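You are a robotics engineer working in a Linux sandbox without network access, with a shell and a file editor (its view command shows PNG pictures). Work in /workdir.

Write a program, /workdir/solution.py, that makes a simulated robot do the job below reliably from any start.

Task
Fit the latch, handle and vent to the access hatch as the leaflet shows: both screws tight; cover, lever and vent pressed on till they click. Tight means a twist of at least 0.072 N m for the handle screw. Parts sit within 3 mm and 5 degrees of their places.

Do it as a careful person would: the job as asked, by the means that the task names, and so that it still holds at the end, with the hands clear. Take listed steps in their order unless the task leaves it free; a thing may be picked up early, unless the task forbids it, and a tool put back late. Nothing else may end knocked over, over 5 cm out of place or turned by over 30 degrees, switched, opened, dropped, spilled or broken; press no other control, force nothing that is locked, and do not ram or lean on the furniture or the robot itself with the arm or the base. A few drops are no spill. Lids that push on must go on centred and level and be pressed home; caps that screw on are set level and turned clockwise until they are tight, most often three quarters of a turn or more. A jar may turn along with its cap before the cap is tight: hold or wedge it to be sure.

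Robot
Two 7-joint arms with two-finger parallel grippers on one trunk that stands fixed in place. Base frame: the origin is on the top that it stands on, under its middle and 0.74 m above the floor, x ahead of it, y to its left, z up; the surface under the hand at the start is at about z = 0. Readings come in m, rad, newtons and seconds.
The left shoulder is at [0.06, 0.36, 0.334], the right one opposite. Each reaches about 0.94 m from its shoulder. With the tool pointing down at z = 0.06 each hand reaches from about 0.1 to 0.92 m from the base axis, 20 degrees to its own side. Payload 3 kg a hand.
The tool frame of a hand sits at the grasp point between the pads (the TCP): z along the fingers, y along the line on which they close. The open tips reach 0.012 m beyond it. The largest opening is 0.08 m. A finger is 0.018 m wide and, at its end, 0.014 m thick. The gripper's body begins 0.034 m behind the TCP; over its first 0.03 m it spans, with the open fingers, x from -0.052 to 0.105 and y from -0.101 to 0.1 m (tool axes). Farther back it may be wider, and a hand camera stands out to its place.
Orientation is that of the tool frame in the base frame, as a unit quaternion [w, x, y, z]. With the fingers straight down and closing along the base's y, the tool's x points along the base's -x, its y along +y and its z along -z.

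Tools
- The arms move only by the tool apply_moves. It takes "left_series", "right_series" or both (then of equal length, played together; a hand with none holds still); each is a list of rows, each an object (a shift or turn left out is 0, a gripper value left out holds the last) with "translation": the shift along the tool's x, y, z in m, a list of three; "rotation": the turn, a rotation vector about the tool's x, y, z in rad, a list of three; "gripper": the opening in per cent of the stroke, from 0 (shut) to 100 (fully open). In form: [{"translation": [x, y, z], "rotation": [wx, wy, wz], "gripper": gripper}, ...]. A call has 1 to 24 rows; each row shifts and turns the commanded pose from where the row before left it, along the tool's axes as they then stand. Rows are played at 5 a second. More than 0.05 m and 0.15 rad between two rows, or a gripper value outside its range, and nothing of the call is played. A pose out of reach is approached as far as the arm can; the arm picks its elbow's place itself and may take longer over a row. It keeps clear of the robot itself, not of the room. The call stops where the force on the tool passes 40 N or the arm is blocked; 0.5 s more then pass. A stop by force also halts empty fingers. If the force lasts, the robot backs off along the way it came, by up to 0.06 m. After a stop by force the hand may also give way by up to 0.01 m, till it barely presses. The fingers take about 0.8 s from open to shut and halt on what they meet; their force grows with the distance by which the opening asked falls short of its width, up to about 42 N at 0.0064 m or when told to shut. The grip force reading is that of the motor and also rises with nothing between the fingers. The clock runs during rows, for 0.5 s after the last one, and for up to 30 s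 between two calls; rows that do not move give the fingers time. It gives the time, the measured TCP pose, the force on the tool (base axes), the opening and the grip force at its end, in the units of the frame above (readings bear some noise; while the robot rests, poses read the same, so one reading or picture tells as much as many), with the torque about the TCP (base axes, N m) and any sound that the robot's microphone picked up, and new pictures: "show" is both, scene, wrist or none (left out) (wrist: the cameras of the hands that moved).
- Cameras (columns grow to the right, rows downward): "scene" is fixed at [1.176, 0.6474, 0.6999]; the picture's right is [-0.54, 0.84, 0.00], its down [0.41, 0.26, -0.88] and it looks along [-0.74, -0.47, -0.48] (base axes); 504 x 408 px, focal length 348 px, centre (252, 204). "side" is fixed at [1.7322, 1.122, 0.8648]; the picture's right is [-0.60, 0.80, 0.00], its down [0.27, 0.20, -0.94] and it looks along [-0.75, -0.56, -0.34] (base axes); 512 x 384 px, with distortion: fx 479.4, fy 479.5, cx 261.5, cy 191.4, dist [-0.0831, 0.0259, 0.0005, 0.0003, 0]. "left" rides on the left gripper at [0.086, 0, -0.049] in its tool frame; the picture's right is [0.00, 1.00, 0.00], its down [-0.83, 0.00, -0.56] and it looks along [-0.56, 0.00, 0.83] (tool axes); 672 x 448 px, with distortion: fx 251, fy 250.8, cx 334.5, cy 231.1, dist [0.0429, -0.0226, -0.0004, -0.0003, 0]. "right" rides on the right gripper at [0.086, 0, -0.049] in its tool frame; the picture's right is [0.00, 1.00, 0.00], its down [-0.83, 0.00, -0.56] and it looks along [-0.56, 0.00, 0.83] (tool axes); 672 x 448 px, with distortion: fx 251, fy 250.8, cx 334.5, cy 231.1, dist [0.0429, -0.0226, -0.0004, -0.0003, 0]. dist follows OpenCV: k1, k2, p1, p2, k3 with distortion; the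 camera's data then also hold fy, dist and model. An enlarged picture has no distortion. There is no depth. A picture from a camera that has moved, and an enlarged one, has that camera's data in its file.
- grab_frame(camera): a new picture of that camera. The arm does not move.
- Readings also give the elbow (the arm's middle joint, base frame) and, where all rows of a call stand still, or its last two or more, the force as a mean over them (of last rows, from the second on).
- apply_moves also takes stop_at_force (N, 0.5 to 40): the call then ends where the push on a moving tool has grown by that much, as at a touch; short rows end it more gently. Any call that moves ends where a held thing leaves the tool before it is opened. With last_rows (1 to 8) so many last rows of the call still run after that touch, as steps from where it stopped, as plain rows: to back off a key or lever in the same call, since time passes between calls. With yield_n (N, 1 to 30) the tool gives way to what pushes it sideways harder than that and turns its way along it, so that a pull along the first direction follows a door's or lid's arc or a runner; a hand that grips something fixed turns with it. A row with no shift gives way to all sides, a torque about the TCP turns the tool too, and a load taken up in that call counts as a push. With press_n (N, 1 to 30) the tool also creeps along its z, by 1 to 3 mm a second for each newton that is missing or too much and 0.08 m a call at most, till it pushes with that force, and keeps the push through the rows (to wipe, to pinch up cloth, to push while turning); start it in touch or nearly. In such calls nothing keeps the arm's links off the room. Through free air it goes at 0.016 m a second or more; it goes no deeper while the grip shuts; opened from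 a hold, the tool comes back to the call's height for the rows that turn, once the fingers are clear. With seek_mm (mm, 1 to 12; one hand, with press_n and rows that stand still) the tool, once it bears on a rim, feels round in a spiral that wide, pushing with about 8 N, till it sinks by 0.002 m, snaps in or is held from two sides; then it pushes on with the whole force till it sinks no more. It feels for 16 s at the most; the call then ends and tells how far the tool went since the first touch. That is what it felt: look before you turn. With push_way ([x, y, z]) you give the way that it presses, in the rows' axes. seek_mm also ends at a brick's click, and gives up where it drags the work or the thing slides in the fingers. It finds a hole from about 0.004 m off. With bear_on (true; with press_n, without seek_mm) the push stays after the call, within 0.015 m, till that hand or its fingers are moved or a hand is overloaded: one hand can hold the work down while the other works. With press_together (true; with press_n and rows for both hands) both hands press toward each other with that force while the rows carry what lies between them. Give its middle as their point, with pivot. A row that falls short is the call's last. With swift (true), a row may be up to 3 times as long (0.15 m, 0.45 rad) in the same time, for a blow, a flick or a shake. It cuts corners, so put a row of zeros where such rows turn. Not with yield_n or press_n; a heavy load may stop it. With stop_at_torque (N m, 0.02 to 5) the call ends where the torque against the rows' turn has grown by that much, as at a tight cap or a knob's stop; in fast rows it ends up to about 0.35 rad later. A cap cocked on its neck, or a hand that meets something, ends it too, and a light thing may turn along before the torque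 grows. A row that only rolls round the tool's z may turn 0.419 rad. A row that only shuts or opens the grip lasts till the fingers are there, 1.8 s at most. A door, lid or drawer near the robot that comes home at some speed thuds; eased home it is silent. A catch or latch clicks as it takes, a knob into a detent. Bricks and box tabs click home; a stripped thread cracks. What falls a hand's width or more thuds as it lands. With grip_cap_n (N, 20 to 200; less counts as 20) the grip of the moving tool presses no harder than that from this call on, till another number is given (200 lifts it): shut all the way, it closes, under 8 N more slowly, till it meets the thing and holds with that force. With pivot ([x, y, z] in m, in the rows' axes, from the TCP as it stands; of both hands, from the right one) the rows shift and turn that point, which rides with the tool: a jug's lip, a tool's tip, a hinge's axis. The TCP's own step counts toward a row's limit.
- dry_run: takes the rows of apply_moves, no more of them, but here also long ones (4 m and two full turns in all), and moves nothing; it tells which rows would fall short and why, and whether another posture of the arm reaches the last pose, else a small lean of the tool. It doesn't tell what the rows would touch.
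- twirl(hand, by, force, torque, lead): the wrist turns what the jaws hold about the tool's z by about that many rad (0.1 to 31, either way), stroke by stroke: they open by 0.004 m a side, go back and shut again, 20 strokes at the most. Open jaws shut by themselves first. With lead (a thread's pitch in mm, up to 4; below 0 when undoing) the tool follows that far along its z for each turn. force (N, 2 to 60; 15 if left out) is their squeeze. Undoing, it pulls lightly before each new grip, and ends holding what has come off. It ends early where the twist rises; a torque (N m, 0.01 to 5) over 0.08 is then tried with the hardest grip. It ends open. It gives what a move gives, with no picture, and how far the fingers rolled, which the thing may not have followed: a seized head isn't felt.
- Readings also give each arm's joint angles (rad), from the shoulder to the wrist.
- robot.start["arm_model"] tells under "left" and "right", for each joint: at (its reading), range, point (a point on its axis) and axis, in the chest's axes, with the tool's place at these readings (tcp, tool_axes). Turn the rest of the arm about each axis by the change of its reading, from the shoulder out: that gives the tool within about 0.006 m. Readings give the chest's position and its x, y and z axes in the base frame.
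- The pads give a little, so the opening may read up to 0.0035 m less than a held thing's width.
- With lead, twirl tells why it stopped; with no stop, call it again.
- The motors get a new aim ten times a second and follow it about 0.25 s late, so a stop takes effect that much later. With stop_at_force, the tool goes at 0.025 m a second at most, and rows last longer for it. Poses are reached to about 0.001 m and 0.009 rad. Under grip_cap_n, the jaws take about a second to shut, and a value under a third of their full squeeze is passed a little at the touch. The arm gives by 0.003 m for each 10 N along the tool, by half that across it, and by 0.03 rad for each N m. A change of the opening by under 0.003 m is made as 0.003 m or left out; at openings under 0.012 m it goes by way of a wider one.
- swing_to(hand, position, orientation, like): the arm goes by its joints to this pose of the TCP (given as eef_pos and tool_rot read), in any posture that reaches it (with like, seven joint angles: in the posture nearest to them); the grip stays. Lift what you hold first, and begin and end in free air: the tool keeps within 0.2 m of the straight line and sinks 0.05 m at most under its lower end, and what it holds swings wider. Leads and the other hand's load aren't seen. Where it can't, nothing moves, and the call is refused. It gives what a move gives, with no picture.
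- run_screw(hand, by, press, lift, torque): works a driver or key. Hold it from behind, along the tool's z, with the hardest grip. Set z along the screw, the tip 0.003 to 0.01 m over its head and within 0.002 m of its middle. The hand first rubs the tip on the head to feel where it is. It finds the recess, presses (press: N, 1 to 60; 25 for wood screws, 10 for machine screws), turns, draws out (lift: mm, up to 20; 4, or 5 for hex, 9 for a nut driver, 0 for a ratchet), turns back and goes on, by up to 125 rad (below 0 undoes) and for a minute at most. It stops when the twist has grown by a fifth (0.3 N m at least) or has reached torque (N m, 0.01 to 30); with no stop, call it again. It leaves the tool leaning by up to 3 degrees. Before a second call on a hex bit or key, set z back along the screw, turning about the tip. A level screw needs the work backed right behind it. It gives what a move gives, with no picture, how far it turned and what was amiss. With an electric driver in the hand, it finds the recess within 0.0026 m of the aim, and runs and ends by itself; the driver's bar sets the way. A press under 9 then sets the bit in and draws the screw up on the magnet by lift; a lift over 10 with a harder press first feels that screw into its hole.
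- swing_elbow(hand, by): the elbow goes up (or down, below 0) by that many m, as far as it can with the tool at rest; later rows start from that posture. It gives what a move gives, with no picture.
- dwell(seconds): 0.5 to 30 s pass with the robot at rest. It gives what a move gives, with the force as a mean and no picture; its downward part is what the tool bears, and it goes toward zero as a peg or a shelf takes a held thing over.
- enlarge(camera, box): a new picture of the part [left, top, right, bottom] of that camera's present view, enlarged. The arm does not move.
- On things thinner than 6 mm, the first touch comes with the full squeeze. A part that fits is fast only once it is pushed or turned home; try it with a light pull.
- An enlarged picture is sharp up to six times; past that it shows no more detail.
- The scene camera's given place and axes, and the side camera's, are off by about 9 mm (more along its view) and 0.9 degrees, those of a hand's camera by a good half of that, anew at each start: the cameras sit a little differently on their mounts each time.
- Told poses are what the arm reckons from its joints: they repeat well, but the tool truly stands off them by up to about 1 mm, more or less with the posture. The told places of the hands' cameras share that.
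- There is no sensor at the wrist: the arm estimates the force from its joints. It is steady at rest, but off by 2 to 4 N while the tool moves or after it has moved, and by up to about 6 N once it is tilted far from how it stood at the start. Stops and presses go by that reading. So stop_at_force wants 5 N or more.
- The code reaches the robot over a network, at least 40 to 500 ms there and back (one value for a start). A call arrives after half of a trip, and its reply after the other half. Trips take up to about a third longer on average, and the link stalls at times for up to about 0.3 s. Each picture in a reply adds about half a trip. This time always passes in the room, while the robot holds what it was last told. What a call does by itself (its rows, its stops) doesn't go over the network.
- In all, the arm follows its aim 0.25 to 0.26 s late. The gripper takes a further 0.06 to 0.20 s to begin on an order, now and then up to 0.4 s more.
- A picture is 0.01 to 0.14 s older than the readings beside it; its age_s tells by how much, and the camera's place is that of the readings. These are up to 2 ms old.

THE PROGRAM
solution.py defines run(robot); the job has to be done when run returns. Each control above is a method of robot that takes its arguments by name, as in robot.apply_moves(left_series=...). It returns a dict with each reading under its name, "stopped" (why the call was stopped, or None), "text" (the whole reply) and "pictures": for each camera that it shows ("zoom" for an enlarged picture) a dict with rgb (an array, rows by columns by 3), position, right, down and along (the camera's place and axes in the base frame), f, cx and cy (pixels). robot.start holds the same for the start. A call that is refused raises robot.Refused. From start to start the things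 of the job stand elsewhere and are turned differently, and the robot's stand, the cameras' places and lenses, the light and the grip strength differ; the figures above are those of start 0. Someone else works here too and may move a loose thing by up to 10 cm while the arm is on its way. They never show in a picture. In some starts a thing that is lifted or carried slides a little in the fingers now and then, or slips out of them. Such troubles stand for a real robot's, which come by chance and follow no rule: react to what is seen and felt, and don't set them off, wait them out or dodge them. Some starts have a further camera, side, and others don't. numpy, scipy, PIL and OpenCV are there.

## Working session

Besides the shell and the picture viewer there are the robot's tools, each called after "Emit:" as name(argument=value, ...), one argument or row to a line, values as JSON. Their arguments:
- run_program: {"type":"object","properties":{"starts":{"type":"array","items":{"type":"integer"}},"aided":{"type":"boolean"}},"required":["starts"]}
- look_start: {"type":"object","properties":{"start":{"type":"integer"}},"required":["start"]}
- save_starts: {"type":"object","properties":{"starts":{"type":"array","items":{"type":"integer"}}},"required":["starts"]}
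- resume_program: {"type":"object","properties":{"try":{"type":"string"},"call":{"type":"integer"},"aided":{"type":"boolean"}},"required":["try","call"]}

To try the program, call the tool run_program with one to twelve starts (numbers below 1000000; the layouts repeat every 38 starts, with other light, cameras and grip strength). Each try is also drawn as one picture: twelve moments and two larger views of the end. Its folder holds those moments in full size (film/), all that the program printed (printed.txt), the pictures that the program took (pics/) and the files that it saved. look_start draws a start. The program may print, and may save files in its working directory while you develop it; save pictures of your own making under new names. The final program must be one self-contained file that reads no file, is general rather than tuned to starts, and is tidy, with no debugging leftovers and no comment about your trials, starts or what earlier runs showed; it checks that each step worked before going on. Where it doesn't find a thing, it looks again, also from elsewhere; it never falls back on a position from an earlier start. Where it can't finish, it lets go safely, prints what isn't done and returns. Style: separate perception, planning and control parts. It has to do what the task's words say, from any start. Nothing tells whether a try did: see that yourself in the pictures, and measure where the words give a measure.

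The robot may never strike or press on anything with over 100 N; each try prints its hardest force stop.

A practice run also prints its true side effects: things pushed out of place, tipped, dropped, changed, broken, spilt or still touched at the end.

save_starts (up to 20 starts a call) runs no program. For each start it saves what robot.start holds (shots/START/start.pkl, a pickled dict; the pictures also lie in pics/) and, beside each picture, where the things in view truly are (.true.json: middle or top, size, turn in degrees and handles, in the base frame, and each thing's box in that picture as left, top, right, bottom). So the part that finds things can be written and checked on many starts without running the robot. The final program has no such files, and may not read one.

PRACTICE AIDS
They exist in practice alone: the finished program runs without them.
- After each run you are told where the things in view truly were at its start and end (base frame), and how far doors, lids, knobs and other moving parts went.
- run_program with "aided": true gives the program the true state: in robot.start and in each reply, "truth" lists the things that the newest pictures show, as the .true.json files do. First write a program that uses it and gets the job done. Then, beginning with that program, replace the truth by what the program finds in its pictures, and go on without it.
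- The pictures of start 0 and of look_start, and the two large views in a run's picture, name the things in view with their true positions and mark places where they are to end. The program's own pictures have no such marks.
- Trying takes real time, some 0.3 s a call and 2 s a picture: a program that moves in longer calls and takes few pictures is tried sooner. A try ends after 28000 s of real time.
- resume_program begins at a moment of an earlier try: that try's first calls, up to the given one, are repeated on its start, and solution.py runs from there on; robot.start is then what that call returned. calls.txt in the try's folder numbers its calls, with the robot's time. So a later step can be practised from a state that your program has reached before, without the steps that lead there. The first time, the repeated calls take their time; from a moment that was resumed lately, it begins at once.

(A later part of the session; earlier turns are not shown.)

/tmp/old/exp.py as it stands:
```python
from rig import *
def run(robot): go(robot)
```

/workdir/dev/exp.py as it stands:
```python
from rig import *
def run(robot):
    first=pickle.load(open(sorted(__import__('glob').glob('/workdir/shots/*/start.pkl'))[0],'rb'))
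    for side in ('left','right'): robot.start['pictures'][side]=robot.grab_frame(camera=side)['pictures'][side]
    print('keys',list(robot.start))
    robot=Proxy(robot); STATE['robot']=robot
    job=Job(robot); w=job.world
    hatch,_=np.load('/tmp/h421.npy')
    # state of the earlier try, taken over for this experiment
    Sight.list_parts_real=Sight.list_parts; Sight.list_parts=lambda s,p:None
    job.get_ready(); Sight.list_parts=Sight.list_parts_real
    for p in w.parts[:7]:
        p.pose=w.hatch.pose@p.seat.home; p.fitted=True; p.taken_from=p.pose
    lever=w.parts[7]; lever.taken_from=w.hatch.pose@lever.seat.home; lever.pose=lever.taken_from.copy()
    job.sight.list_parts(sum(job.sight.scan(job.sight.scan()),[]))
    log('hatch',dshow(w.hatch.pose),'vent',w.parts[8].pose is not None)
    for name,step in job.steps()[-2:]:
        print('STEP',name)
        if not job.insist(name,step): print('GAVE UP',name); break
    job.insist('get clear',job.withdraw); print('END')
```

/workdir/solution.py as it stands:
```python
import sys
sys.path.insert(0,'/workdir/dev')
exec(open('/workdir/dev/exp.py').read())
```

View /workdir/runs/050_start421/film.png

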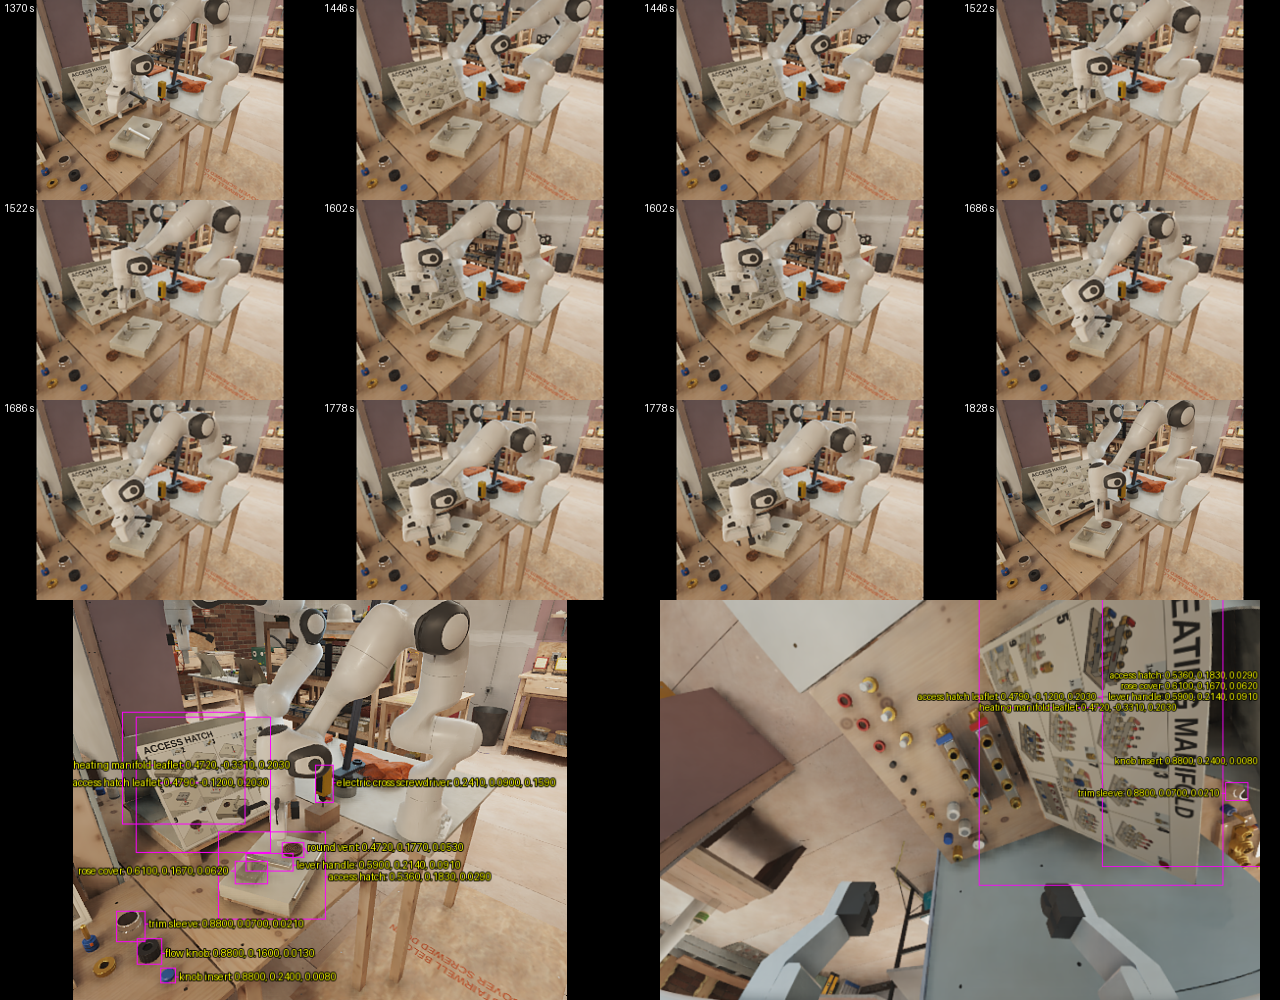

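```bash
cd /workdir && cat src/*.py > solution.py && cp solution.py /tmp/solution_v3.py && python -m py_compile solution.py && awk 'length>120{print FILENAME": "FNR": "length}' src/*.py; (python -m pyflakes solution.py 2>/dev/null || true); diff /tmp/solution_v2.py solution.py
```

```text
343a344
> LEVER_NECK = LEVER.corners[LEVER.corners[:, 0] < 11 * MM]
958a960
>         pitches = (-24, 24, -35, 35) if thorough else (0, -13, 13)
960c962
<                   for pitch in (0, -13, 13) for roll in (0, 65, 90, 115, 180, -65, -90, -115)]
---
>                   for pitch in pitches for roll in (0, 65, 90, 115, 180, -65, -90, -115)]
1167c1169
<         self.presses = self.misses = self.sightings = 0
---
>         self.presses = self.misses = self.sightings = self.vain_searches = 0
2367c2369,2370
<         pictures = self.views(apply(pose, kind.corners), 0.14 + kind.radius, 28 * DEG, 2, without=[part])
---
>         look = functools.partial(self.views, apply(pose, kind.corners), 0.14 + kind.radius, 28 * DEG, 2, without=[part])
>         pictures = look()
2372,2373c2375,2376
<             rests = [drooping_like(self.world, pose)]
<             fits = [self.match(part, pictures, rests, DROOPING_SPREAD, 3 * MM, 4, rests[0])]
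---
>             drooping = drooping_like(self.world, pose)
>             fits = [self.match(part, pictures, [drooping], DROOPING_SPREAD, 3 * MM, 4, drooping)]
2374a2378,2380
>             if fits[0].merit < self.PLAIN:
>                 # It may hang askew, and only more pictures tell how.
>                 pictures, pose, fits = pictures + look(pictures), fits[0].pose, []
2404a2411
>         After searches in vain, a fainter likeness is worth a try.
2406c2413
<         sure, best = self.SURE + 0.03 * (part.kind is SCREW), None
---
>         sure, best = self.SURE + 0.03 * (part.kind is SCREW) - 0.03 * min(part.vain_searches, 4), None
2423a2431
>                 part.vain_searches += 1
2457c2465,2466
<         picture = hand.zoom(apply(hand.pose @ held, kind.corners), 10 * MM, is_of_load=True)
---
>         shown = [kind.corners] + [LEVER_NECK] * bool(kind is LEVER and holds_neck(inverse(held)))
>         pictures = [hand.zoom(apply(hand.pose @ held, points), 10 * MM, is_of_load=True) for points in shown]
2460c2469
<             fit = fit_held_screw(picture, poses, hand.pose[:3, 1], self.world.solids())
---
>             fit = fit_held_screw(pictures[0], poses, hand.pose[:3, 1], self.world.solids())
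2463,2464c2472,2473
<             fit = self.match(thing, [picture], poses, doubt, 2.5 * MM, 4, hand.pose)
<             sunk = self.match(thing, [picture], [moved(fit.pose, -EZ * depth * MM) for depth in range(3, 20, 3)],
---
>             fit = self.match(thing, pictures, poses, doubt, 2.5 * MM, 4, hand.pose)
>             sunk = self.match(thing, pictures, [moved(fit.pose, -EZ * depth * MM) for depth in range(3, 20, 3)],
2468c2477
<                 slid = self.match(thing, [picture], poses, SLID_SPREAD, 6 * MM, 24, hand.pose)
---
>                 slid = self.match(thing, pictures, poses, SLID_SPREAD, 6 * MM, 24, hand.pose)
2538c2547,2548
<         thing.taken_from, thing.pose, thing.sightings = thing.pose, None, 0
---
>         thing.taken_from, thing.pose = thing.pose, None
>         thing.sightings = thing.vain_searches = 0
```

Emit:
run_program(
  starts=[424,425,426,427,428,429,430,431,432,433,434,435],
)

```text
start 424: the program ran to its end; ended at 901 s after 691 calls; force stops 0; side effects: none; picture: runs/051_start424/film.png
truly, at the start (base frame, m): access hatch middle [0.535, -0.45, 0.029], turned 131.0 degrees; tubular latch middle [0.662, -0.315, 0.009], turned 94.0 degrees; square spindle middle [0.405, -0.176, 0.04], turned 135.0 degrees; spring cassette middle [0.725, -0.591, 0.005], turned -143.0 degrees; inner rose plate middle [0.795, -0.566, 0.005], turned 126.0 degrees; handle screw middle [0.531, -0.25, 0.003], turned 73.0 degrees; handle screw middle [0.604, -0.24, 0.003], turned 134.0 degrees; rose cover middle [0.779, -0.43, 0.008], turned 129.0 degrees; lever handle middle [0.449, -0.08, 0.017], turned 178.0 degrees; round vent middle [0.852, -0.5, 0.011], turned -93.0 degrees; electric cross screwdriver middle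 [0.342, -0.284, 0.159], turned 135.0 degrees; access hatch leaflet middle [0.364, -0.595, 0.203], turned 135.0 degrees; way bar (green end pushed in: it drives in; red: o middle [0.346, -0.281, 0.108], slid to 0.005 (shut -0.005, open 0.005); heating manifold leaflet middle [0.206, -0.745, 0.203], turned -45.0 degrees
truly, at the end (base frame, m): access hatch middle [0.535, -0.45, 0.029], turned 131.0 degrees; tubular latch middle [0.547, -0.359, 0.031], turned 131.0 degrees; square spindle middle [0.527, -0.376, 0.054], turned 43.0 degrees; spring cassette middle [0.527, -0.376, 0.045], turned -134.0 degrees; inner rose plate middle [0.527, -0.375, 0.057], turned 131.0 degrees; handle screw middle [0.558, -0.425, 0.057], turned 115.0 degrees; handle screw middle [0.514, -0.361, 0.057], turned 86.0 degrees; rose cover middle [0.779, -0.43, 0.008], turned 129.0 degrees; lever handle middle [0.449, -0.08, 0.017], turned 178.0 degrees; round vent middle [0.852, -0.5, 0.011], turned -93.0 degrees; electric cross screwdriver middle [0.34, -0.282, 0.159], turned 30.0 degrees; access hatch leaflet middle [0.364, -0.595, 0.203], turned 135.0 degrees; way bar (green end pushed in: it drives in; red: o middle [0.343, -0.288, 0.109], slid to 0.005 (shut -0.005, open 0.005)
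truly, parts that move: way bar (green end pushed in: it drives in; red: o slides from -5 (shut) to 5 (open) mm: 5 at the start, 5 to 5 on the way, 5 at the end; electric cross screwdriver shaft turns from 0 (shut) to 360 (open) degrees: -0 at the start, -22996.7 to -0 on the way, -22996.7 at the end
Trouble while trying to fit the first screw: the screw slipped out of the fingers.
Trouble while trying to fit the first screw: the first screw does not go into its seat.
Trouble while trying to fit the first screw: the first screw does not go into its seat.
Trouble while trying to fit the second screw: the screw slipped out of the fingers.
Trouble while trying to fit the second screw: the screw slipped out of the fingers.
Trouble while trying to fit the second screw: the hand can't get at the second screw.
Trouble while trying to fit the second screw: the arm can't reach the place.
Trouble while trying to fit the second screw: the arm can't reach the place.
Trouble while trying to fit the second screw: the arm can't reach the place.
Trouble while trying to fit the second screw: the arm can't reach the place.
Trouble while trying to fit the second screw: the arm can't reach the place.
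Trouble while trying to fit the second screw: the arm can't reach the place.
Trouble while trying to fit the second screw: the arm can't reach the place.
Trouble while trying to fit the second screw: the arm can't reach the place.
Trouble while trying to fit the second screw: the arm can't reach the place.
Trouble while trying to fit the second screw: the arm can't reach the place.
Trouble while trying to fit the second screw: the arm can't reach the place.
Not done: fit the second screw, tighten the screws, fit the rose cover, fit the lever, fit the vent.

start 425: the program ran to its end; ended at 979 s after 575 calls; force stops 0; side effects: none; picture: runs/051_start425/film.png
truly, at the start (base frame, m): access hatch middle [0.53, 0.104, 0.029], turned -180.0 degrees; tubular latch middle [0.57, 0.27, 0.009], turned -2.0 degrees; square spindle middle [0.261, 0.212, 0.04], turned 180.0 degrees; spring cassette middle [0.693, 0.016, 0.005], turned -145.0 degrees; inner rose plate middle [0.716, 0.17, 0.005], turned 174.0 degrees; handle screw middle [0.295, 0.321, 0.003], turned 135.0 degrees; handle screw middle [0.428, 0.313, 0.003], turned -119.0 degrees; rose cover middle [0.694, 0.251, 0.008], turned 180.0 degrees; lever handle middle [0.405, 0.26, 0.01], turned 178.0 degrees; round vent middle [0.79, 0.271, 0.011], turned -166.0 degrees; access hatch leaflet middle [0.528, -0.114, 0.203], turned 180.0 degrees; electric cross screwdriver middle [0.293, 0.091, 0.159], turned 180.0 degrees; heating manifold leaflet middle [0.522, -0.331, 0.203], turned 0.0 degrees
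truly, at the end (base frame, m): access hatch middle [0.531, 0.151, 0.029], turned -151.0 degrees; tubular latch middle [0.443, 0.18, 0.031], turned -151.0 degrees; square spindle middle [0.455, 0.157, 0.054], turned -62.0 degrees; spring cassette middle [0.455, 0.157, 0.045], turned 175.0 degrees; inner rose plate middle [0.456, 0.158, 0.056], turned -151.0 degrees; rose cover middle [0.456, 0.158, 0.062], turned -151.0 degrees; lever handle middle [0.48, 0.113, 0.091], turned -152.0 degrees; round vent middle [0.593, 0.166, 0.053], turned 162.0 degrees; access hatch leaflet middle [0.528, -0.114, 0.203], turned 180.0 degrees; electric cross screwdriver middle [0.291, 0.089, 0.159], turned 180.0 degrees; flow knob middle [0.93, 0.16, 0.013], turned 180.0 degrees; knob insert middle [0.93, 0.24, 0.008], turned -180.0 degrees; trim sleeve middle [0.93, 0.07, 0.021], turned -180.0 degrees; heating manifold leaflet middle [0.522, -0.331, 0.203], turned 0.0 degrees; retaining nut middle [1.005, 0.125, 0.007], turned -180.0 degrees; diverter cartridge middle [1.005, 0.051, 0.034], turned -180.0 degrees
truly, parts that move: way bar (green end pushed in: it drives in; red: o slides from -5 (shut) to 5 (open) mm: 5 at the start, 5 to 5 on the way, 5 at the end; electric cross screwdriver shaft turns from 0 (shut) to 360 (open) degrees: -0 at the start, -4657.9 to -0 on the way, -4657.9 at the end
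Trouble while trying to fit the cassette: the cassette is 1.3 mm beside its seat, 4.1 mm out of it and 3 degrees askew.
Trouble while trying to fit the cassette: the cassette is 1.6 mm beside its seat, 4.4 mm out of it and 2 degrees askew.
Done.

start 426: the program ran to its end; ended at 497 s after 339 calls; force stops 0; side effects: none; picture: runs/051_start426/film.png
truly, at the start (base frame, m): access hatch middle [0.523, -0.445, 0.029], turned 137.0 degrees; tubular latch middle [0.683, -0.353, 0.009], turned 28.0 degrees; square spindle middle [0.405, -0.176, 0.04], turned 135.0 degrees; spring cassette middle [0.64, -0.633, 0.005], turned -139.0 degrees; inner rose plate middle [0.721, -0.505, 0.005], turned -154.0 degrees; handle screw middle [0.371, -0.222, 0.003], turned -88.0 degrees; handle screw middle [0.647, -0.279, 0.003], turned 74.0 degrees; rose cover middle [0.769, -0.43, 0.008], turned 120.0 degrees; lever handle middle [0.45, -0.082, 0.01], turned -31.0 degrees; round vent middle [0.834, -0.518, 0.011], turned -73.0 degrees; access hatch leaflet middle [0.364, -0.595, 0.203], turned 135.0 degrees; electric cross screwdriver middle [0.342, -0.284, 0.159], turned 135.0 degrees; way bar (green end pushed in: it drives in; red: o middle [0.346, -0.281, 0.108], slid to 0.005 (shut -0.005, open 0.005); electric cross screwdriver shaft middle [0.342, -0.285, 0.055], turned to -0.0 degrees (shut 0.0, open 360.0); heating manifold leaflet middle [0.206, -0.745, 0.203], turned -45.0 degrees
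truly, at the end (base frame, m): access hatch middle [0.523, -0.445, 0.029], turned 137.0 degrees; tubular latch middle [0.524, -0.352, 0.031], turned 137.0 degrees; square spindle middle [0.4, -0.17, 0.039], turned 135.0 degrees; spring cassette middle [0.64, -0.633, 0.005], turned -139.0 degrees; inner rose plate middle [0.721, -0.505, 0.005], turned -154.0 degrees; handle screw middle [0.647, -0.279, 0.003], turned 74.0 degrees; rose cover middle [0.769, -0.43, 0.008], turned 120.0 degrees; lever handle middle [0.45, -0.082, 0.01], turned -31.0 degrees; round vent middle [0.834, -0.518, 0.011], turned -73.0 degrees; electric cross screwdriver middle [0.342, -0.284, 0.159], turned 135.0 degrees; access hatch leaflet middle [0.364, -0.595, 0.203], turned 135.0 degrees; way bar (green end pushed in: it drives in; red: o middle [0.346, -0.281, 0.108], slid to 0.005 (shut -0.005, open 0.005)
truly, parts that move: way bar (green end pushed in: it drives in; red: o slides from -5 (shut) to 5 (open) mm: 5 at the start, 5 to 5 on the way, 5 at the end; electric cross screwdriver shaft turns from 0 (shut) to 360 (open) degrees: -0 at the start, -0 to -0 on the way, -0 at the end
Trouble while trying to fit the spindle: the spindle slipped out of the fingers.
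Trouble while trying to fit the spindle: the hand can't get at the spindle.
Trouble while trying to fit the spindle: the arm can't reach the place.
Trouble while trying to fit the spindle: the arm can't reach the place.
Trouble while trying to fit the spindle: the arm can't reach the place.
Trouble while trying to fit the spindle: the arm can't reach the place.
Trouble while trying to fit the spindle: the arm can't reach the place.
Trouble while trying to fit the spindle: the arm can't reach the place.
Trouble while trying to fit the spindle: the arm can't reach the place.
Trouble while trying to fit the spindle: the arm can't reach the place.
Trouble while trying to fit the spindle: the arm can't reach the place.
Trouble while trying to fit the spindle: the arm can't reach the place.
Trouble while trying to fit the spindle: the arm can't reach the place.
Trouble while trying to fit the spindle: the arm can't reach the place.
Not done: fit the spindle, fit the cassette, fit the rose plate, fit the first screw, fit the second screw, tighten the screws, fit the rose cover, fit the lever, fit the vent.

start 427: the program ran to its end; ended at 741 s after 447 calls; force stops 0; side effects: none; picture: runs/051_start427/film.png
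truly, at the start (base frame, m): access hatch middle [0.558, 0.077, 0.029], turned 174.0 degrees; tubular latch middle [0.516, 0.277, 0.009], turned -85.0 degrees; square spindle middle [0.261, 0.212, 0.04], turned 180.0 degrees; spring cassette middle [0.612, 0.288, 0.005], turned -168.0 degrees; inner rose plate middle [0.739, 0.189, 0.005], turned -89.0 degrees; handle screw middle [0.399, 0.25, 0.003], turned 82.0 degrees; rose cover middle [0.782, 0.066, 0.008], turned 91.0 degrees; lever handle middle [0.334, 0.293, 0.034], turned -90.0 degrees; round vent middle [0.789, 0.29, 0.011], turned 48.0 degrees; access hatch leaflet middle [0.526, -0.111, 0.203], turned -180.0 degrees; heating manifold leaflet middle [0.522, -0.331, 0.203], turned 0.0 degrees; electric cross screwdriver middle [0.293, 0.091, 0.159], turned 180.0 degrees; trim sleeve middle [0.93, 0.07, 0.021], turned -180.0 degrees
truly, at the end (base frame, m): access hatch middle [0.558, 0.077, 0.029], turned 174.0 degrees; tubular latch middle [0.502, 0.152, 0.031], turned 174.0 degrees; square spindle middle [0.5, 0.126, 0.054], turned 175.0 degrees; spring cassette middle [0.499, 0.126, 0.045], turned 176.0 degrees; inner rose plate middle [0.5, 0.126, 0.056], turned -5.0 degrees; rose cover middle [0.5, 0.126, 0.062], turned 85.0 degrees; lever handle middle [0.495, 0.075, 0.091], turned 174.0 degrees; round vent middle [0.618, 0.054, 0.053], turned 56.0 degrees; access hatch leaflet middle [0.526, -0.111, 0.203], turned -180.0 degrees; electric cross screwdriver middle [0.291, 0.092, 0.159], turned -180.0 degrees; trim sleeve middle [0.93, 0.07, 0.021], turned -180.0 degrees; flow knob middle [0.93, 0.16, 0.013], turned 180.0 degrees; knob insert middle [0.93, 0.24, 0.008], turned -180.0 degrees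; heating manifold leaflet middle [0.522, -0.331, 0.203], turned 0.0 degrees; diverter cartridge middle [1.005, 0.051, 0.034], turned -180.0 degrees; retaining nut middle [1.005, 0.125, 0.007], turned -180.0 degrees
truly, parts that move: way bar (green end pushed in: it drives in; red: o slides from -5 (shut) to 5 (open) mm: 5 at the start, 5 to 5 on the way, 5 at the end; electric cross screwdriver shaft turns from 0 (shut) to 360 (open) degrees: -0 at the start, -4605.6 to -0 on the way, -4605.6 at the end
Trouble while trying to fit the second screw: the fingers met something on their way to the second screw.
Done.

start 428: the program ran to its end; ended at 1015 s after 500 calls; force stops 0; side effects: none; picture: runs/051_start428/film.png
truly, at the start (base frame, m): access hatch middle [0.528, 0.176, 0.029], turned 177.0 degrees; tubular latch middle [0.438, 0.37, 0.009], turned -22.0 degrees; square spindle middle [0.261, 0.262, 0.04], turned 180.0 degrees; spring cassette middle [0.801, 0.297, 0.005], turned 17.0 degrees; inner rose plate middle [0.735, 0.268, 0.005], turned -79.0 degrees; handle screw middle [0.544, 0.341, 0.003], turned 101.0 degrees; handle screw middle [0.532, 0.309, 0.003], turned 87.0 degrees; rose cover middle [0.62, 0.35, 0.008], turned 39.0 degrees; lever handle middle [0.264, 0.333, 0.017], turned -111.0 degrees; round vent middle [0.725, 0.134, 0.011], turned 172.0 degrees; access hatch leaflet middle [0.528, -0.066, 0.203], turned 179.0 degrees; electric cross screwdriver middle [0.293, 0.141, 0.159], turned 180.0 degrees; heating manifold leaflet middle [0.522, -0.281, 0.203], turned 0.0 degrees; way bar (green end pushed in: it drives in; red: o middle [0.293, 0.146, 0.108], slid to 0.005 (shut -0.005, open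 0.005); electric cross screwdriver shaft middle [0.293, 0.14, 0.055], turned to -0.0 degrees (shut 0.0, open 360.0)
truly, at the end (base frame, m): access hatch middle [0.529, 0.177, 0.029], turned 176.0 degrees; tubular latch middle [0.472, 0.25, 0.031], turned 177.0 degrees; square spindle middle [0.471, 0.224, 0.054], turned 178.0 degrees; spring cassette middle [0.471, 0.224, 0.045], turned -2.0 degrees; inner rose plate middle [0.471, 0.224, 0.056], turned 176.0 degrees; rose cover middle [0.47, 0.223, 0.062], turned -4.0 degrees; lever handle middle [0.467, 0.172, 0.091], turned 177.0 degrees; round vent middle [0.59, 0.156, 0.053], turned 155.0 degrees; access hatch leaflet middle [0.528, -0.066, 0.203], turned 179.0 degrees; electric cross screwdriver middle [0.291, 0.142, 0.159], turned -180.0 degrees; trim sleeve middle [0.93, 0.12, 0.021], turned 180.0 degrees; flow knob middle [0.93, 0.21, 0.013], turned 180.0 degrees; knob insert middle [0.93, 0.29, 0.008], turned 180.0 degrees; diverter cartridge middle [1.005, 0.101, 0.034], turned 180.0 degrees; retaining nut middle [1.005, 0.175, 0.007], turned 180.0 degrees
truly, parts that move: way bar (green end pushed in: it drives in; red: o slides from -5 (shut) to 5 (open) mm: 5 at the start, 5 to 5 on the way, 5 at the end; electric cross screwdriver shaft turns from 0 (shut) to 360 (open) degrees: -0 at the start, -4645.4 to -0 on the way, -4645.4 at the end
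Trouble while trying to fit the second screw: the fingers missed the second screw.
Done.

start 429: the program ran to its end; ended at 728 s after 472 calls; force stops 1, the hardest at 91 N; side effects: none; picture: runs/051_start429/film.png
truly, at the start (base frame, m): access hatch middle [0.528, 0.11, 0.029], turned 180.0 degrees; tubular latch middle [0.573, 0.315, 0.009], turned -139.0 degrees; square spindle middle [0.261, 0.212, 0.04], turned 180.0 degrees; spring cassette middle [0.688, 0.207, 0.005], turned -165.0 degrees; inner rose plate middle [0.768, 0.088, 0.005], turned 101.0 degrees; handle screw middle [0.526, 0.232, 0.003], turned -176.0 degrees; handle screw middle [0.461, 0.251, 0.003], turned 163.0 degrees; rose cover middle [0.764, 0.197, 0.008], turned 18.0 degrees; lever handle middle [0.39, 0.339, 0.022], turned 94.0 degrees; round vent middle [0.708, 0.293, 0.011], turned 10.0 degrees; access hatch leaflet middle [0.528, -0.114, 0.203], turned 180.0 degrees; electric cross screwdriver middle [0.293, 0.091, 0.159], turned 180.0 degrees; way bar (green end pushed in: it drives in; red: o middle [0.293, 0.096, 0.108], slid to 0.005 (shut -0.005, open 0.005); heating manifold leaflet middle [0.522, -0.331, 0.203], turned 0.0 degrees; electric cross screwdriver shaft middle [0.293, 0.09, 0.055], turned to -0.0 degrees (shut 0.0, open 360.0)
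truly, at the end (base frame, m): access hatch middle [0.528, 0.11, 0.029], turned 180.0 degrees; tubular latch middle [0.466, 0.179, 0.031], turned 180.0 degrees; square spindle middle [0.467, 0.151, 0.054], turned -180.0 degrees; spring cassette middle [0.467, 0.152, 0.045], turned 150.0 degrees; inner rose plate middle [0.469, 0.149, 0.059], turned 170.0 degrees; handle screw middle [0.448, 0.151, 0.064], turned 9.0 degrees; rose cover middle [0.764, 0.197, 0.008], turned 18.0 degrees; lever handle middle [0.39, 0.339, 0.022], turned 94.0 degrees; round vent middle [0.708, 0.293, 0.011], turned 10.0 degrees; electric cross screwdriver middle [0.293, 0.091, 0.159], turned 180.0 degrees; access hatch leaflet middle [0.528, -0.114, 0.203], turned 180.0 degrees; heating manifold leaflet middle [0.522, -0.331, 0.203], turned 0.0 degrees
truly, parts that move: way bar (green end pushed in: it drives in; red: o slides from -5 (shut) to 5 (open) mm: 5 at the start, 5 to 5 on the way, 5 at the end; electric cross screwdriver shaft turns from 0 (shut) to 360 (open) degrees: -0 at the start, -0 to -0 on the way, -0 at the end
Trouble while trying to fit the first screw: the rose plate is not where it was.
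Trouble while trying to fit the first screw: the rose plate is not where it was.
Trouble while trying to fit the first screw: the rose plate is not where it was.
Trouble while trying to fit the first screw: the rose plate is not where it was.
Trouble while trying to fit the first screw: the rose plate is not where it was.
Trouble while trying to fit the first screw: the rose plate is not where it was.
Trouble while trying to fit the first screw: the rose plate is not where it was.
Trouble while trying to fit the first screw: the rose plate is not where it was.
Trouble while trying to fit the first screw: the rose plate is not where it was.
Trouble while trying to fit the first screw: the rose plate is not where it was.
Trouble while trying to fit the first screw: the rose plate is not where it was.
Trouble while trying to fit the first screw: the rose plate is not where it was.
Trouble while trying to fit the first screw: the rose plate is not where it was.
Trouble while trying to fit the first screw: the rose plate is not where it was.
Not done: fit the first screw, fit the second screw, tighten the screws, fit the rose cover, fit the lever, fit the vent.

start 430: the program ran to its end; ended at 739 s after 458 calls; force stops 0; side effects: none; picture: runs/051_start430/film.png
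truly, at the start (base frame, m): access hatch middle [0.517, 0.104, 0.029], turned 177.0 degrees; tubular latch middle [0.525, 0.288, 0.009], turned 40.0 degrees; square spindle middle [0.261, 0.212, 0.04], turned 180.0 degrees; spring cassette middle [0.81, 0.22, 0.005], turned -17.0 degrees; inner rose plate middle [0.737, 0.135, 0.005], turned 3.0 degrees; handle screw middle [0.439, 0.292, 0.003], turned 143.0 degrees; handle screw middle [0.449, 0.242, 0.003], turned 136.0 degrees; rose cover middle [0.661, 0.26, 0.008], turned -94.0 degrees; lever handle middle [0.334, 0.293, 0.034], turned -90.0 degrees; round vent middle [0.792, 0.282, 0.011], turned -180.0 degrees; access hatch leaflet middle [0.528, -0.114, 0.203], turned 180.0 degrees; electric cross screwdriver middle [0.293, 0.091, 0.159], turned 180.0 degrees; way bar (green end pushed in: it drives in; red: o middle [0.293, 0.096, 0.108], slid to 0.005 (shut -0.005, open 0.005); electric cross screwdriver shaft middle [0.293, 0.09, 0.055], turned to -0.0 degrees (shut 0.0, open 360.0); heating manifold leaflet middle [0.522, -0.331, 0.203], turned 0.0 degrees
truly, at the end (base frame, m): access hatch middle [0.517, 0.104, 0.029], turned 177.0 degrees; tubular latch middle [0.46, 0.176, 0.031], turned 177.0 degrees; square spindle middle [0.458, 0.15, 0.054], turned 178.0 degrees; spring cassette middle [0.458, 0.151, 0.045], turned -68.0 degrees; inner rose plate middle [0.458, 0.15, 0.056], turned -3.0 degrees; rose cover middle [0.458, 0.15, 0.062], turned -93.0 degrees; lever handle middle [0.455, 0.099, 0.091], turned 177.0 degrees; round vent middle [0.578, 0.084, 0.053], turned 163.0 degrees; access hatch leaflet middle [0.528, -0.114, 0.203], turned 180.0 degrees; electric cross screwdriver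 middle [0.291, 0.091, 0.159], turned -180.0 degrees; trim sleeve middle [0.93, 0.07, 0.021], turned 180.0 degrees; flow knob middle [0.93, 0.16, 0.013], turned 180.0 degrees; knob insert middle [0.93, 0.24, 0.008], turned 180.0 degrees; heating manifold leaflet middle [0.522, -0.331, 0.203], turned 0.0 degrees; diverter cartridge middle [1.005, 0.051, 0.034], turned 180.0 degrees
truly, parts that move: way bar (green end pushed in: it drives in; red: o slides from -5 (shut) to 5 (open) mm: 5 at the start, 5 to 5 on the way, 5 at the end; electric cross screwdriver shaft turns from 0 (shut) to 360 (open) degrees: -0 at the start, -4677.7 to -0 on the way, -4677.7 at the end
Trouble while trying to fit the rose cover: the fingers missed the rose cover.
Done.

start 431: the program ran to its end; ended at 1583 s after 868 calls; force stops 0; side effects: none; picture: runs/051_start431/film.png
truly, at the start (base frame, m): access hatch middle [0.6, 0.125, 0.029], turned -178.0 degrees; tubular latch middle [0.665, 0.296, 0.009], turned -180.0 degrees; square spindle middle [0.311, 0.212, 0.04], turned 180.0 degrees; spring cassette middle [0.539, 0.311, 0.005], turned -159.0 degrees; inner rose plate middle [0.787, 0.109, 0.005], turned 69.0 degrees; handle screw middle [0.404, 0.168, 0.003], turned 37.0 degrees; handle screw middle [0.323, 0.156, 0.003], turned -130.0 degrees; rose cover middle [0.76, 0.295, 0.008], turned -177.0 degrees; lever handle middle [0.276, 0.322, 0.01], turned -155.0 degrees; round vent middle [0.788, 0.201, 0.011], turned -19.0 degrees; access hatch leaflet middle [0.578, -0.114, 0.203], turned 180.0 degrees; electric cross screwdriver middle [0.343, 0.091, 0.159], turned 180.0 degrees; electric cross screwdriver shaft middle [0.343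, 0.09, 0.055], turned to -0.0 degrees (shut 0.0, open 360.0); heating manifold leaflet middle [0.572, -0.331, 0.203], turned 0.0 degrees
truly, at the end (base frame, m): access hatch middle [0.628, 0.111, 0.029], turned -179.0 degrees; tubular latch middle [0.566, 0.18, 0.031], turned -179.0 degrees; square spindle middle [0.566, 0.153, 0.054], turned -91.0 degrees; spring cassette middle [0.566, 0.154, 0.045], turned -178.0 degrees; inner rose plate middle [0.565, 0.153, 0.056], turned 1.0 degrees; rose cover middle [0.565, 0.153, 0.062], turned -179.0 degrees; lever handle middle [0.564, 0.102, 0.091], turned 179.0 degrees; round vent middle [0.691, 0.095, 0.053], turned -34.0 degrees; access hatch leaflet middle [0.578, -0.114, 0.203], turned 180.0 degrees; flow knob middle [0.98, 0.16, 0.013], turned 180.0 degrees; trim sleeve middle [0.98, 0.07, 0.021], turned -180.0 degrees; knob insert middle [0.98, 0.24, 0.008], turned -180.0 degrees; electric cross screwdriver middle [0.344, 0.091, 0.159], turned 180.0 degrees; retaining nut middle [1.055, 0.125, 0.007], turned -180.0 degrees; diverter cartridge middle [1.055, 0.051, 0.034], turned -180.0 degrees
truly, parts that move: electric cross screwdriver shaft turns from 0 (shut) to 360 (open) degrees: -0 at the start, -4679.1 to -0 on the way, -4679.1 at the end; way bar (green end pushed in: it drives in; red: o slides from -5 (shut) to 5 (open) mm: 5 at the start, 5 to 5 on the way, 5 at the end
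Trouble while trying to fit the latch: the fingers missed the latch.
Trouble while trying to fit the rose plate: the plate slipped out of the fingers.
Trouble while trying to fit the second screw: the arm did not get to where it was sent.
Trouble while trying to fit the lever: the lever was not found.
Trouble while trying to fit the lever: the lever was not found.
Done.

start 432: the program ran to its end; ended at 779 s after 469 calls; force stops 0; side effects: none; picture: runs/051_start432/film.png
truly, at the start (base frame, m): access hatch middle [0.528, 0.11, 0.029], turned 180.0 degrees; tubular latch middle [0.532, 0.264, 0.009], turned 76.0 degrees; square spindle middle [0.261, 0.212, 0.04], turned 180.0 degrees; spring cassette middle [0.752, 0.197, 0.005], turned -80.0 degrees; inner rose plate middle [0.677, 0.264, 0.005], turned 14.0 degrees; handle screw middle [0.736, 0.294, 0.003], turned 99.0 degrees; handle screw middle [0.309, 0.347, 0.003], turned 17.0 degrees; rose cover middle [0.737, 0.086, 0.008], turned -79.0 degrees; lever handle middle [0.335, 0.27, 0.016], turned -18.0 degrees; round vent middle [0.801, 0.29, 0.011], turned 109.0 degrees; access hatch leaflet middle [0.528, -0.114, 0.203], turned 180.0 degrees; electric cross screwdriver middle [0.293, 0.091, 0.159], turned 180.0 degrees; electric cross screwdriver shaft middle [0.293, 0.09, 0.055], turned to -0.0 degrees (shut 0.0, open 360.0); heating manifold leaflet middle [0.522, -0.331, 0.203], turned 0.0 degrees
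truly, at the end (base frame, m): access hatch middle [0.528, 0.111, 0.029], turned 180.0 degrees; tubular latch middle [0.467, 0.179, 0.031], turned 180.0 degrees; square spindle middle [0.467, 0.154, 0.054], turned 179.0 degrees; spring cassette middle [0.467, 0.154, 0.045], turned -122.0 degrees; inner rose plate middle [0.466, 0.153, 0.056], turned 0.0 degrees; handle screw middle [0.446, 0.153, 0.052], turned -87.0 degrees; rose cover middle [0.466, 0.153, 0.062], turned -91.0 degrees; lever handle middle [0.465, 0.102, 0.091], turned 179.0 degrees; round vent middle [0.59, 0.093, 0.053], turned 94.0 degrees; access hatch leaflet middle [0.528, -0.114, 0.203], turned 180.0 degrees; electric cross screwdriver middle [0.29, 0.089, 0.159], turned -180.0 degrees; trim sleeve middle [0.93, 0.07, 0.021], turned 180.0 degrees; flow knob middle [0.93, 0.16, 0.013], turned 180.0 degrees; knob insert middle [0.93, 0.24, 0.008], turned 180.0 degrees; heating manifold leaflet middle [0.522, -0.331, 0.203], turned 0.0 degrees; diverter cartridge middle [1.005, 0.051, 0.034], turned 180.0 degrees
truly, parts that move: electric cross screwdriver shaft turns from 0 (shut) to 360 (open) degrees: -0 at the start, -4604.5 to -0 on the way, -4604.5 at the end; way bar (green end pushed in: it drives in; red: o slides from -5 (shut) to 5 (open) mm: 5 at the start, 5 to 5 on the way, 5 at the end
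Done.

start 433: the program ran to its end; ended at 2492 s after 1488 calls; force stops 1, the hardest at 168 N; side effects: none; picture: runs/051_start433/film.png
truly, at the start (base frame, m): access hatch middle [0.548, 0.092, 0.029], turned 12.0 degrees; tubular latch middle [0.463, 0.286, 0.009], turned 5.0 degrees; spring cassette middle [0.625, 0.286, 0.005], turned -151.0 degrees; inner rose plate middle [0.781, 0.052, 0.005], turned -30.0 degrees; rose cover middle [0.75, 0.204, 0.008], turned 161.0 degrees; lever handle middle [0.357, 0.273, 0.01], turned -174.0 degrees; round vent middle [0.771, 0.309, 0.011], turned -2.0 degrees; access hatch leaflet middle [0.528, -0.114, 0.203], turned 180.0 degrees; electric cross screwdriver middle [0.293, 0.091, 0.159], turned 180.0 degrees; heating manifold leaflet middle [0.522, -0.331, 0.203], turned 0.0 degrees
truly, at the end (base frame, m): access hatch middle [0.531, 0.165, 0.029], turned 36.0 degrees; tubular latch middle [0.622, 0.146, 0.031], turned 36.0 degrees; square spindle middle [0.606, 0.166, 0.054], turned 126.0 degrees; spring cassette middle [0.607, 0.166, 0.045], turned -143.0 degrees; inner rose plate middle [0.564, 0.137, 0.059], turned 35.0 degrees; handle screw middle [0.541, 0.218, 0.057], turned -52.0 degrees; handle screw middle [0.56, 0.138, 0.063], turned 111.0 degrees; rose cover middle [0.75, 0.204, 0.008], turned 161.0 degrees; lever handle middle [0.357, 0.273, 0.01], turned -174.0 degrees; round vent middle [0.771, 0.309, 0.011], turned -2.0 degrees; electric cross screwdriver middle [0.293, 0.091, 0.159], turned 180.0 degrees; access hatch leaflet middle [0.528, -0.114, 0.203], turned 180.0 degrees; knob insert middle [0.93, 0.24, 0.008], turned -180.0 degrees; flow knob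 middle [0.93, 0.16, 0.013], turned 180.0 degrees; trim sleeve middle [0.93, 0.07, 0.021], turned -180.0 degrees; heating manifold leaflet middle [0.522, -0.331, 0.203], turned 0.0 degrees
truly, parts that move: way bar (green end pushed in: it drives in; red: o slides from -5 (shut) to 5 (open) mm: 5 at the start, 5 to 5 on the way, 5 at the end; electric cross screwdriver shaft turns from 0 (shut) to 360 (open) degrees: -0 at the start, -0 to -0 on the way, -0 at the end
Trouble while trying to fit the rose plate: the fingers met something on their way to the rose plate.
Trouble while trying to fit the second screw: the rose plate is not where it was.
Trouble while trying to fit the second screw: the screw slipped out of the fingers.
Trouble while trying to fit the second screw: the screw slipped out of the fingers.
Trouble while trying to fit the second screw: the screw slipped out of the fingers.
Trouble while trying to fit the second screw: the rose plate is not where it was.
Trouble while trying to fit the second screw: the rose plate is not where it was.
Trouble while trying to fit the second screw: the rose plate is not where it was.
Trouble while trying to fit the second screw: the rose plate is not where it was.
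Trouble while trying to fit the second screw: the second screw does not go into its seat.
Trouble while trying to fit the second screw: the rose plate is not where it was.
Trouble while trying to fit the second screw: the second screw does not go into its seat.
Trouble while trying to fit the second screw: the second screw does not go into its seat.
Trouble while trying to fit the second screw: the second screw does not go into its seat.
Trouble while trying to fit the second screw: the second screw does not go into its seat.
Not done: fit the second screw, tighten the screws, fit the rose cover, fit the lever, fit the vent.

start 434: the program ran to its end; ended at 1020 s after 544 calls; force stops 0; side effects: none; picture: runs/051_start434/film.png
truly, at the start (base frame, m): access hatch middle [0.522, -0.507, 0.029], turned 135.0 degrees; tubular latch middle [0.633, -0.681, 0.009], turned -116.0 degrees; square spindle middle [0.405, -0.247, 0.04], turned 135.0 degrees; spring cassette middle [0.594, -0.309, 0.005], turned 37.0 degrees; inner rose plate middle [0.691, -0.39, 0.005], turned -164.0 degrees; handle screw middle [0.46, -0.231, 0.003], turned -146.0 degrees; handle screw middle [0.546, -0.339, 0.003], turned 128.0 degrees; rose cover middle [0.748, -0.506, 0.008], turned 144.0 degrees; lever handle middle [0.371, -0.279, 0.01], turned 134.0 degrees; round vent middle [0.764, -0.642, 0.011], turned 59.0 degrees; access hatch leaflet middle [0.364, -0.666, 0.203], turned 135.0 degrees; electric cross screwdriver middle [0.342, -0.355, 0.159], turned 135.0 degrees; way bar (green end pushed in: it drives in; red: o middle [0.346, -0.352, 0.108], slid to 0.005 (shut -0.005, open 0.005); electric cross screwdriver shaft middle [0.342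, -0.355, 0.055], turned to -0.0 degrees (shut 0.0, open 360.0); heating manifold leaflet middle [0.206, -0.815, 0.203], turned -45.0 degrees
truly, at the end (base frame, m): access hatch middle [0.501, -0.495, 0.029], turned 122.0 degrees; tubular latch middle [0.527, -0.406, 0.031], turned 122.0 degrees; square spindle middle [0.505, -0.42, 0.054], turned 31.0 degrees; spring cassette middle [0.504, -0.42, 0.045], turned 4.0 degrees; inner rose plate middle [0.505, -0.42, 0.056], turned 122.0 degrees; rose cover middle [0.504, -0.42, 0.062], turned 123.0 degrees; lever handle middle [0.461, -0.447, 0.091], turned 123.0 degrees; round vent middle [0.52, -0.557, 0.053], turned 46.0 degrees; access hatch leaflet middle [0.364, -0.666, 0.203], turned 135.0 degrees; electric cross screwdriver middle [0.339, -0.354, 0.159], turned 135.0 degrees; way bar (green end pushed in: it drives in; red: o middle [0.344, -0.351, 0.109], slid to 0.005 (shut -0.005, open 0.005); trim sleeve middle [0.778, -0.82, 0.021], turned 135.0 degrees; flow knob middle [0.842, -0.756, 0.013], turned 135.0 degrees; heating manifold leaflet middle [0.206, -0.815, 0.203], turned -45.0 degrees; knob insert middle [0.898, -0.7, 0.008], turned 135.0 degrees
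truly, parts that move: way bar (green end pushed in: it drives in; red: o slides from -5 (shut) to 5 (open) mm: 5 at the start, 5 to 5 on the way, 5 at the end; electric cross screwdriver shaft turns from 0 (shut) to 360 (open) degrees: -0 at the start, -4663.8 to -0 on the way, -4663.8 at the end
Trouble while trying to fit the rose cover: the cover slipped out of the fingers.
Done.

start 435: the program ran to its end; ended at 983 s after 499 calls; force stops 0; side effects: none; picture: runs/051_start435/film.png
truly, at the start (base frame, m): access hatch middle [0.528, 0.11, 0.029], turned 180.0 degrees; tubular latch middle [0.714, 0.084, 0.009], turned 24.0 degrees; square spindle middle [0.261, 0.212, 0.04], turned 180.0 degrees; spring cassette middle [0.788, 0.037, 0.005], turned 146.0 degrees; inner rose plate middle [0.814, 0.191, 0.005], turned 171.0 degrees; handle screw middle [0.308, 0.248, 0.003], turned -110.0 degrees; rose cover middle [0.701, 0.192, 0.008], turned 94.0 degrees; lever handle middle [0.39, 0.296, 0.01], turned -104.0 degrees; round vent middle [0.551, 0.276, 0.011], turned -118.0 degrees; access hatch leaflet middle [0.528, -0.114, 0.203], turned 180.0 degrees; electric cross screwdriver middle [0.293, 0.091, 0.159], turned 180.0 degrees; heating manifold leaflet middle [0.522, -0.331, 0.203], turned 0.0 degrees
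truly, at the end (base frame, m): access hatch middle [0.528, 0.111, 0.029], turned 180.0 degrees; tubular latch middle [0.466, 0.179, 0.031], turned 180.0 degrees; square spindle middle [0.466, 0.153, 0.054], turned 180.0 degrees; spring cassette middle [0.466, 0.153, 0.045], turned 122.0 degrees; inner rose plate middle [0.466, 0.153, 0.056], turned -179.0 degrees; rose cover middle [0.466, 0.153, 0.062], turned 91.0 degrees; lever handle middle [0.467, 0.102, 0.091], turned -179.0 degrees; round vent middle [0.59, 0.093, 0.053], turned -133.0 degrees; access hatch leaflet middle [0.528, -0.114, 0.203], turned 180.0 degrees; electric cross screwdriver middle [0.294, 0.091, 0.159], turned 180.0 degrees; trim sleeve middle [0.93, 0.07, 0.021], turned 180.0 degrees; flow knob middle [0.93, 0.16, 0.013], turned 180.0 degrees; knob insert middle [0.93, 0.24, 0.008], turned 180.0 degrees; heating manifold leaflet middle [0.522, -0.331, 0.203], turned 0.0 degrees; diverter cartridge middle [1.005, 0.051, 0.034], turned 180.0 degrees; retaining nut middle [1.005, 0.125, 0.007], turned 180.0 degrees
truly, parts that move: way bar (green end pushed in: it drives in; red: o slides from -5 (shut) to 5 (open) mm: 5 at the start, 5 to 5 on the way, 5 at the end; electric cross screwdriver shaft turns from 0 (shut) to 360 (open) degrees: -0 at the start, -4618.9 to -0 on the way, -4618.9 at the end
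Trouble while trying to fit the cassette: the cassette is 0.1 mm beside its seat, 7.9 mm out of it and 11 degrees askew.
Trouble while trying to fit the second screw: the fingers met something on their way to the second screw.
Done.
```

```bash
cd /workdir; ls runs/051_start433 runs/051_start433/film; grep -n -i "stop\|force" runs/051_start433/calls.txt runs/051_start429/calls.txt | head; wc -l runs/051_start4{29,33}/calls.txt
```

```text
runs/051_start433:
calls.txt
film
film.png
pics
printed.txt
solution.py

runs/051_start433/film:
00_0s.png
01_49s.png
02_139s.png
03_220s.png
04_348s.png
05_542s.png
06_844s.png
07_1049s.png
08_1294s.png
09_1598s.png
10_2068s.png
11_2492s.png
  471 runs/051_start429/calls.txt
 1484 runs/051_start433/calls.txt
 1955 total
```

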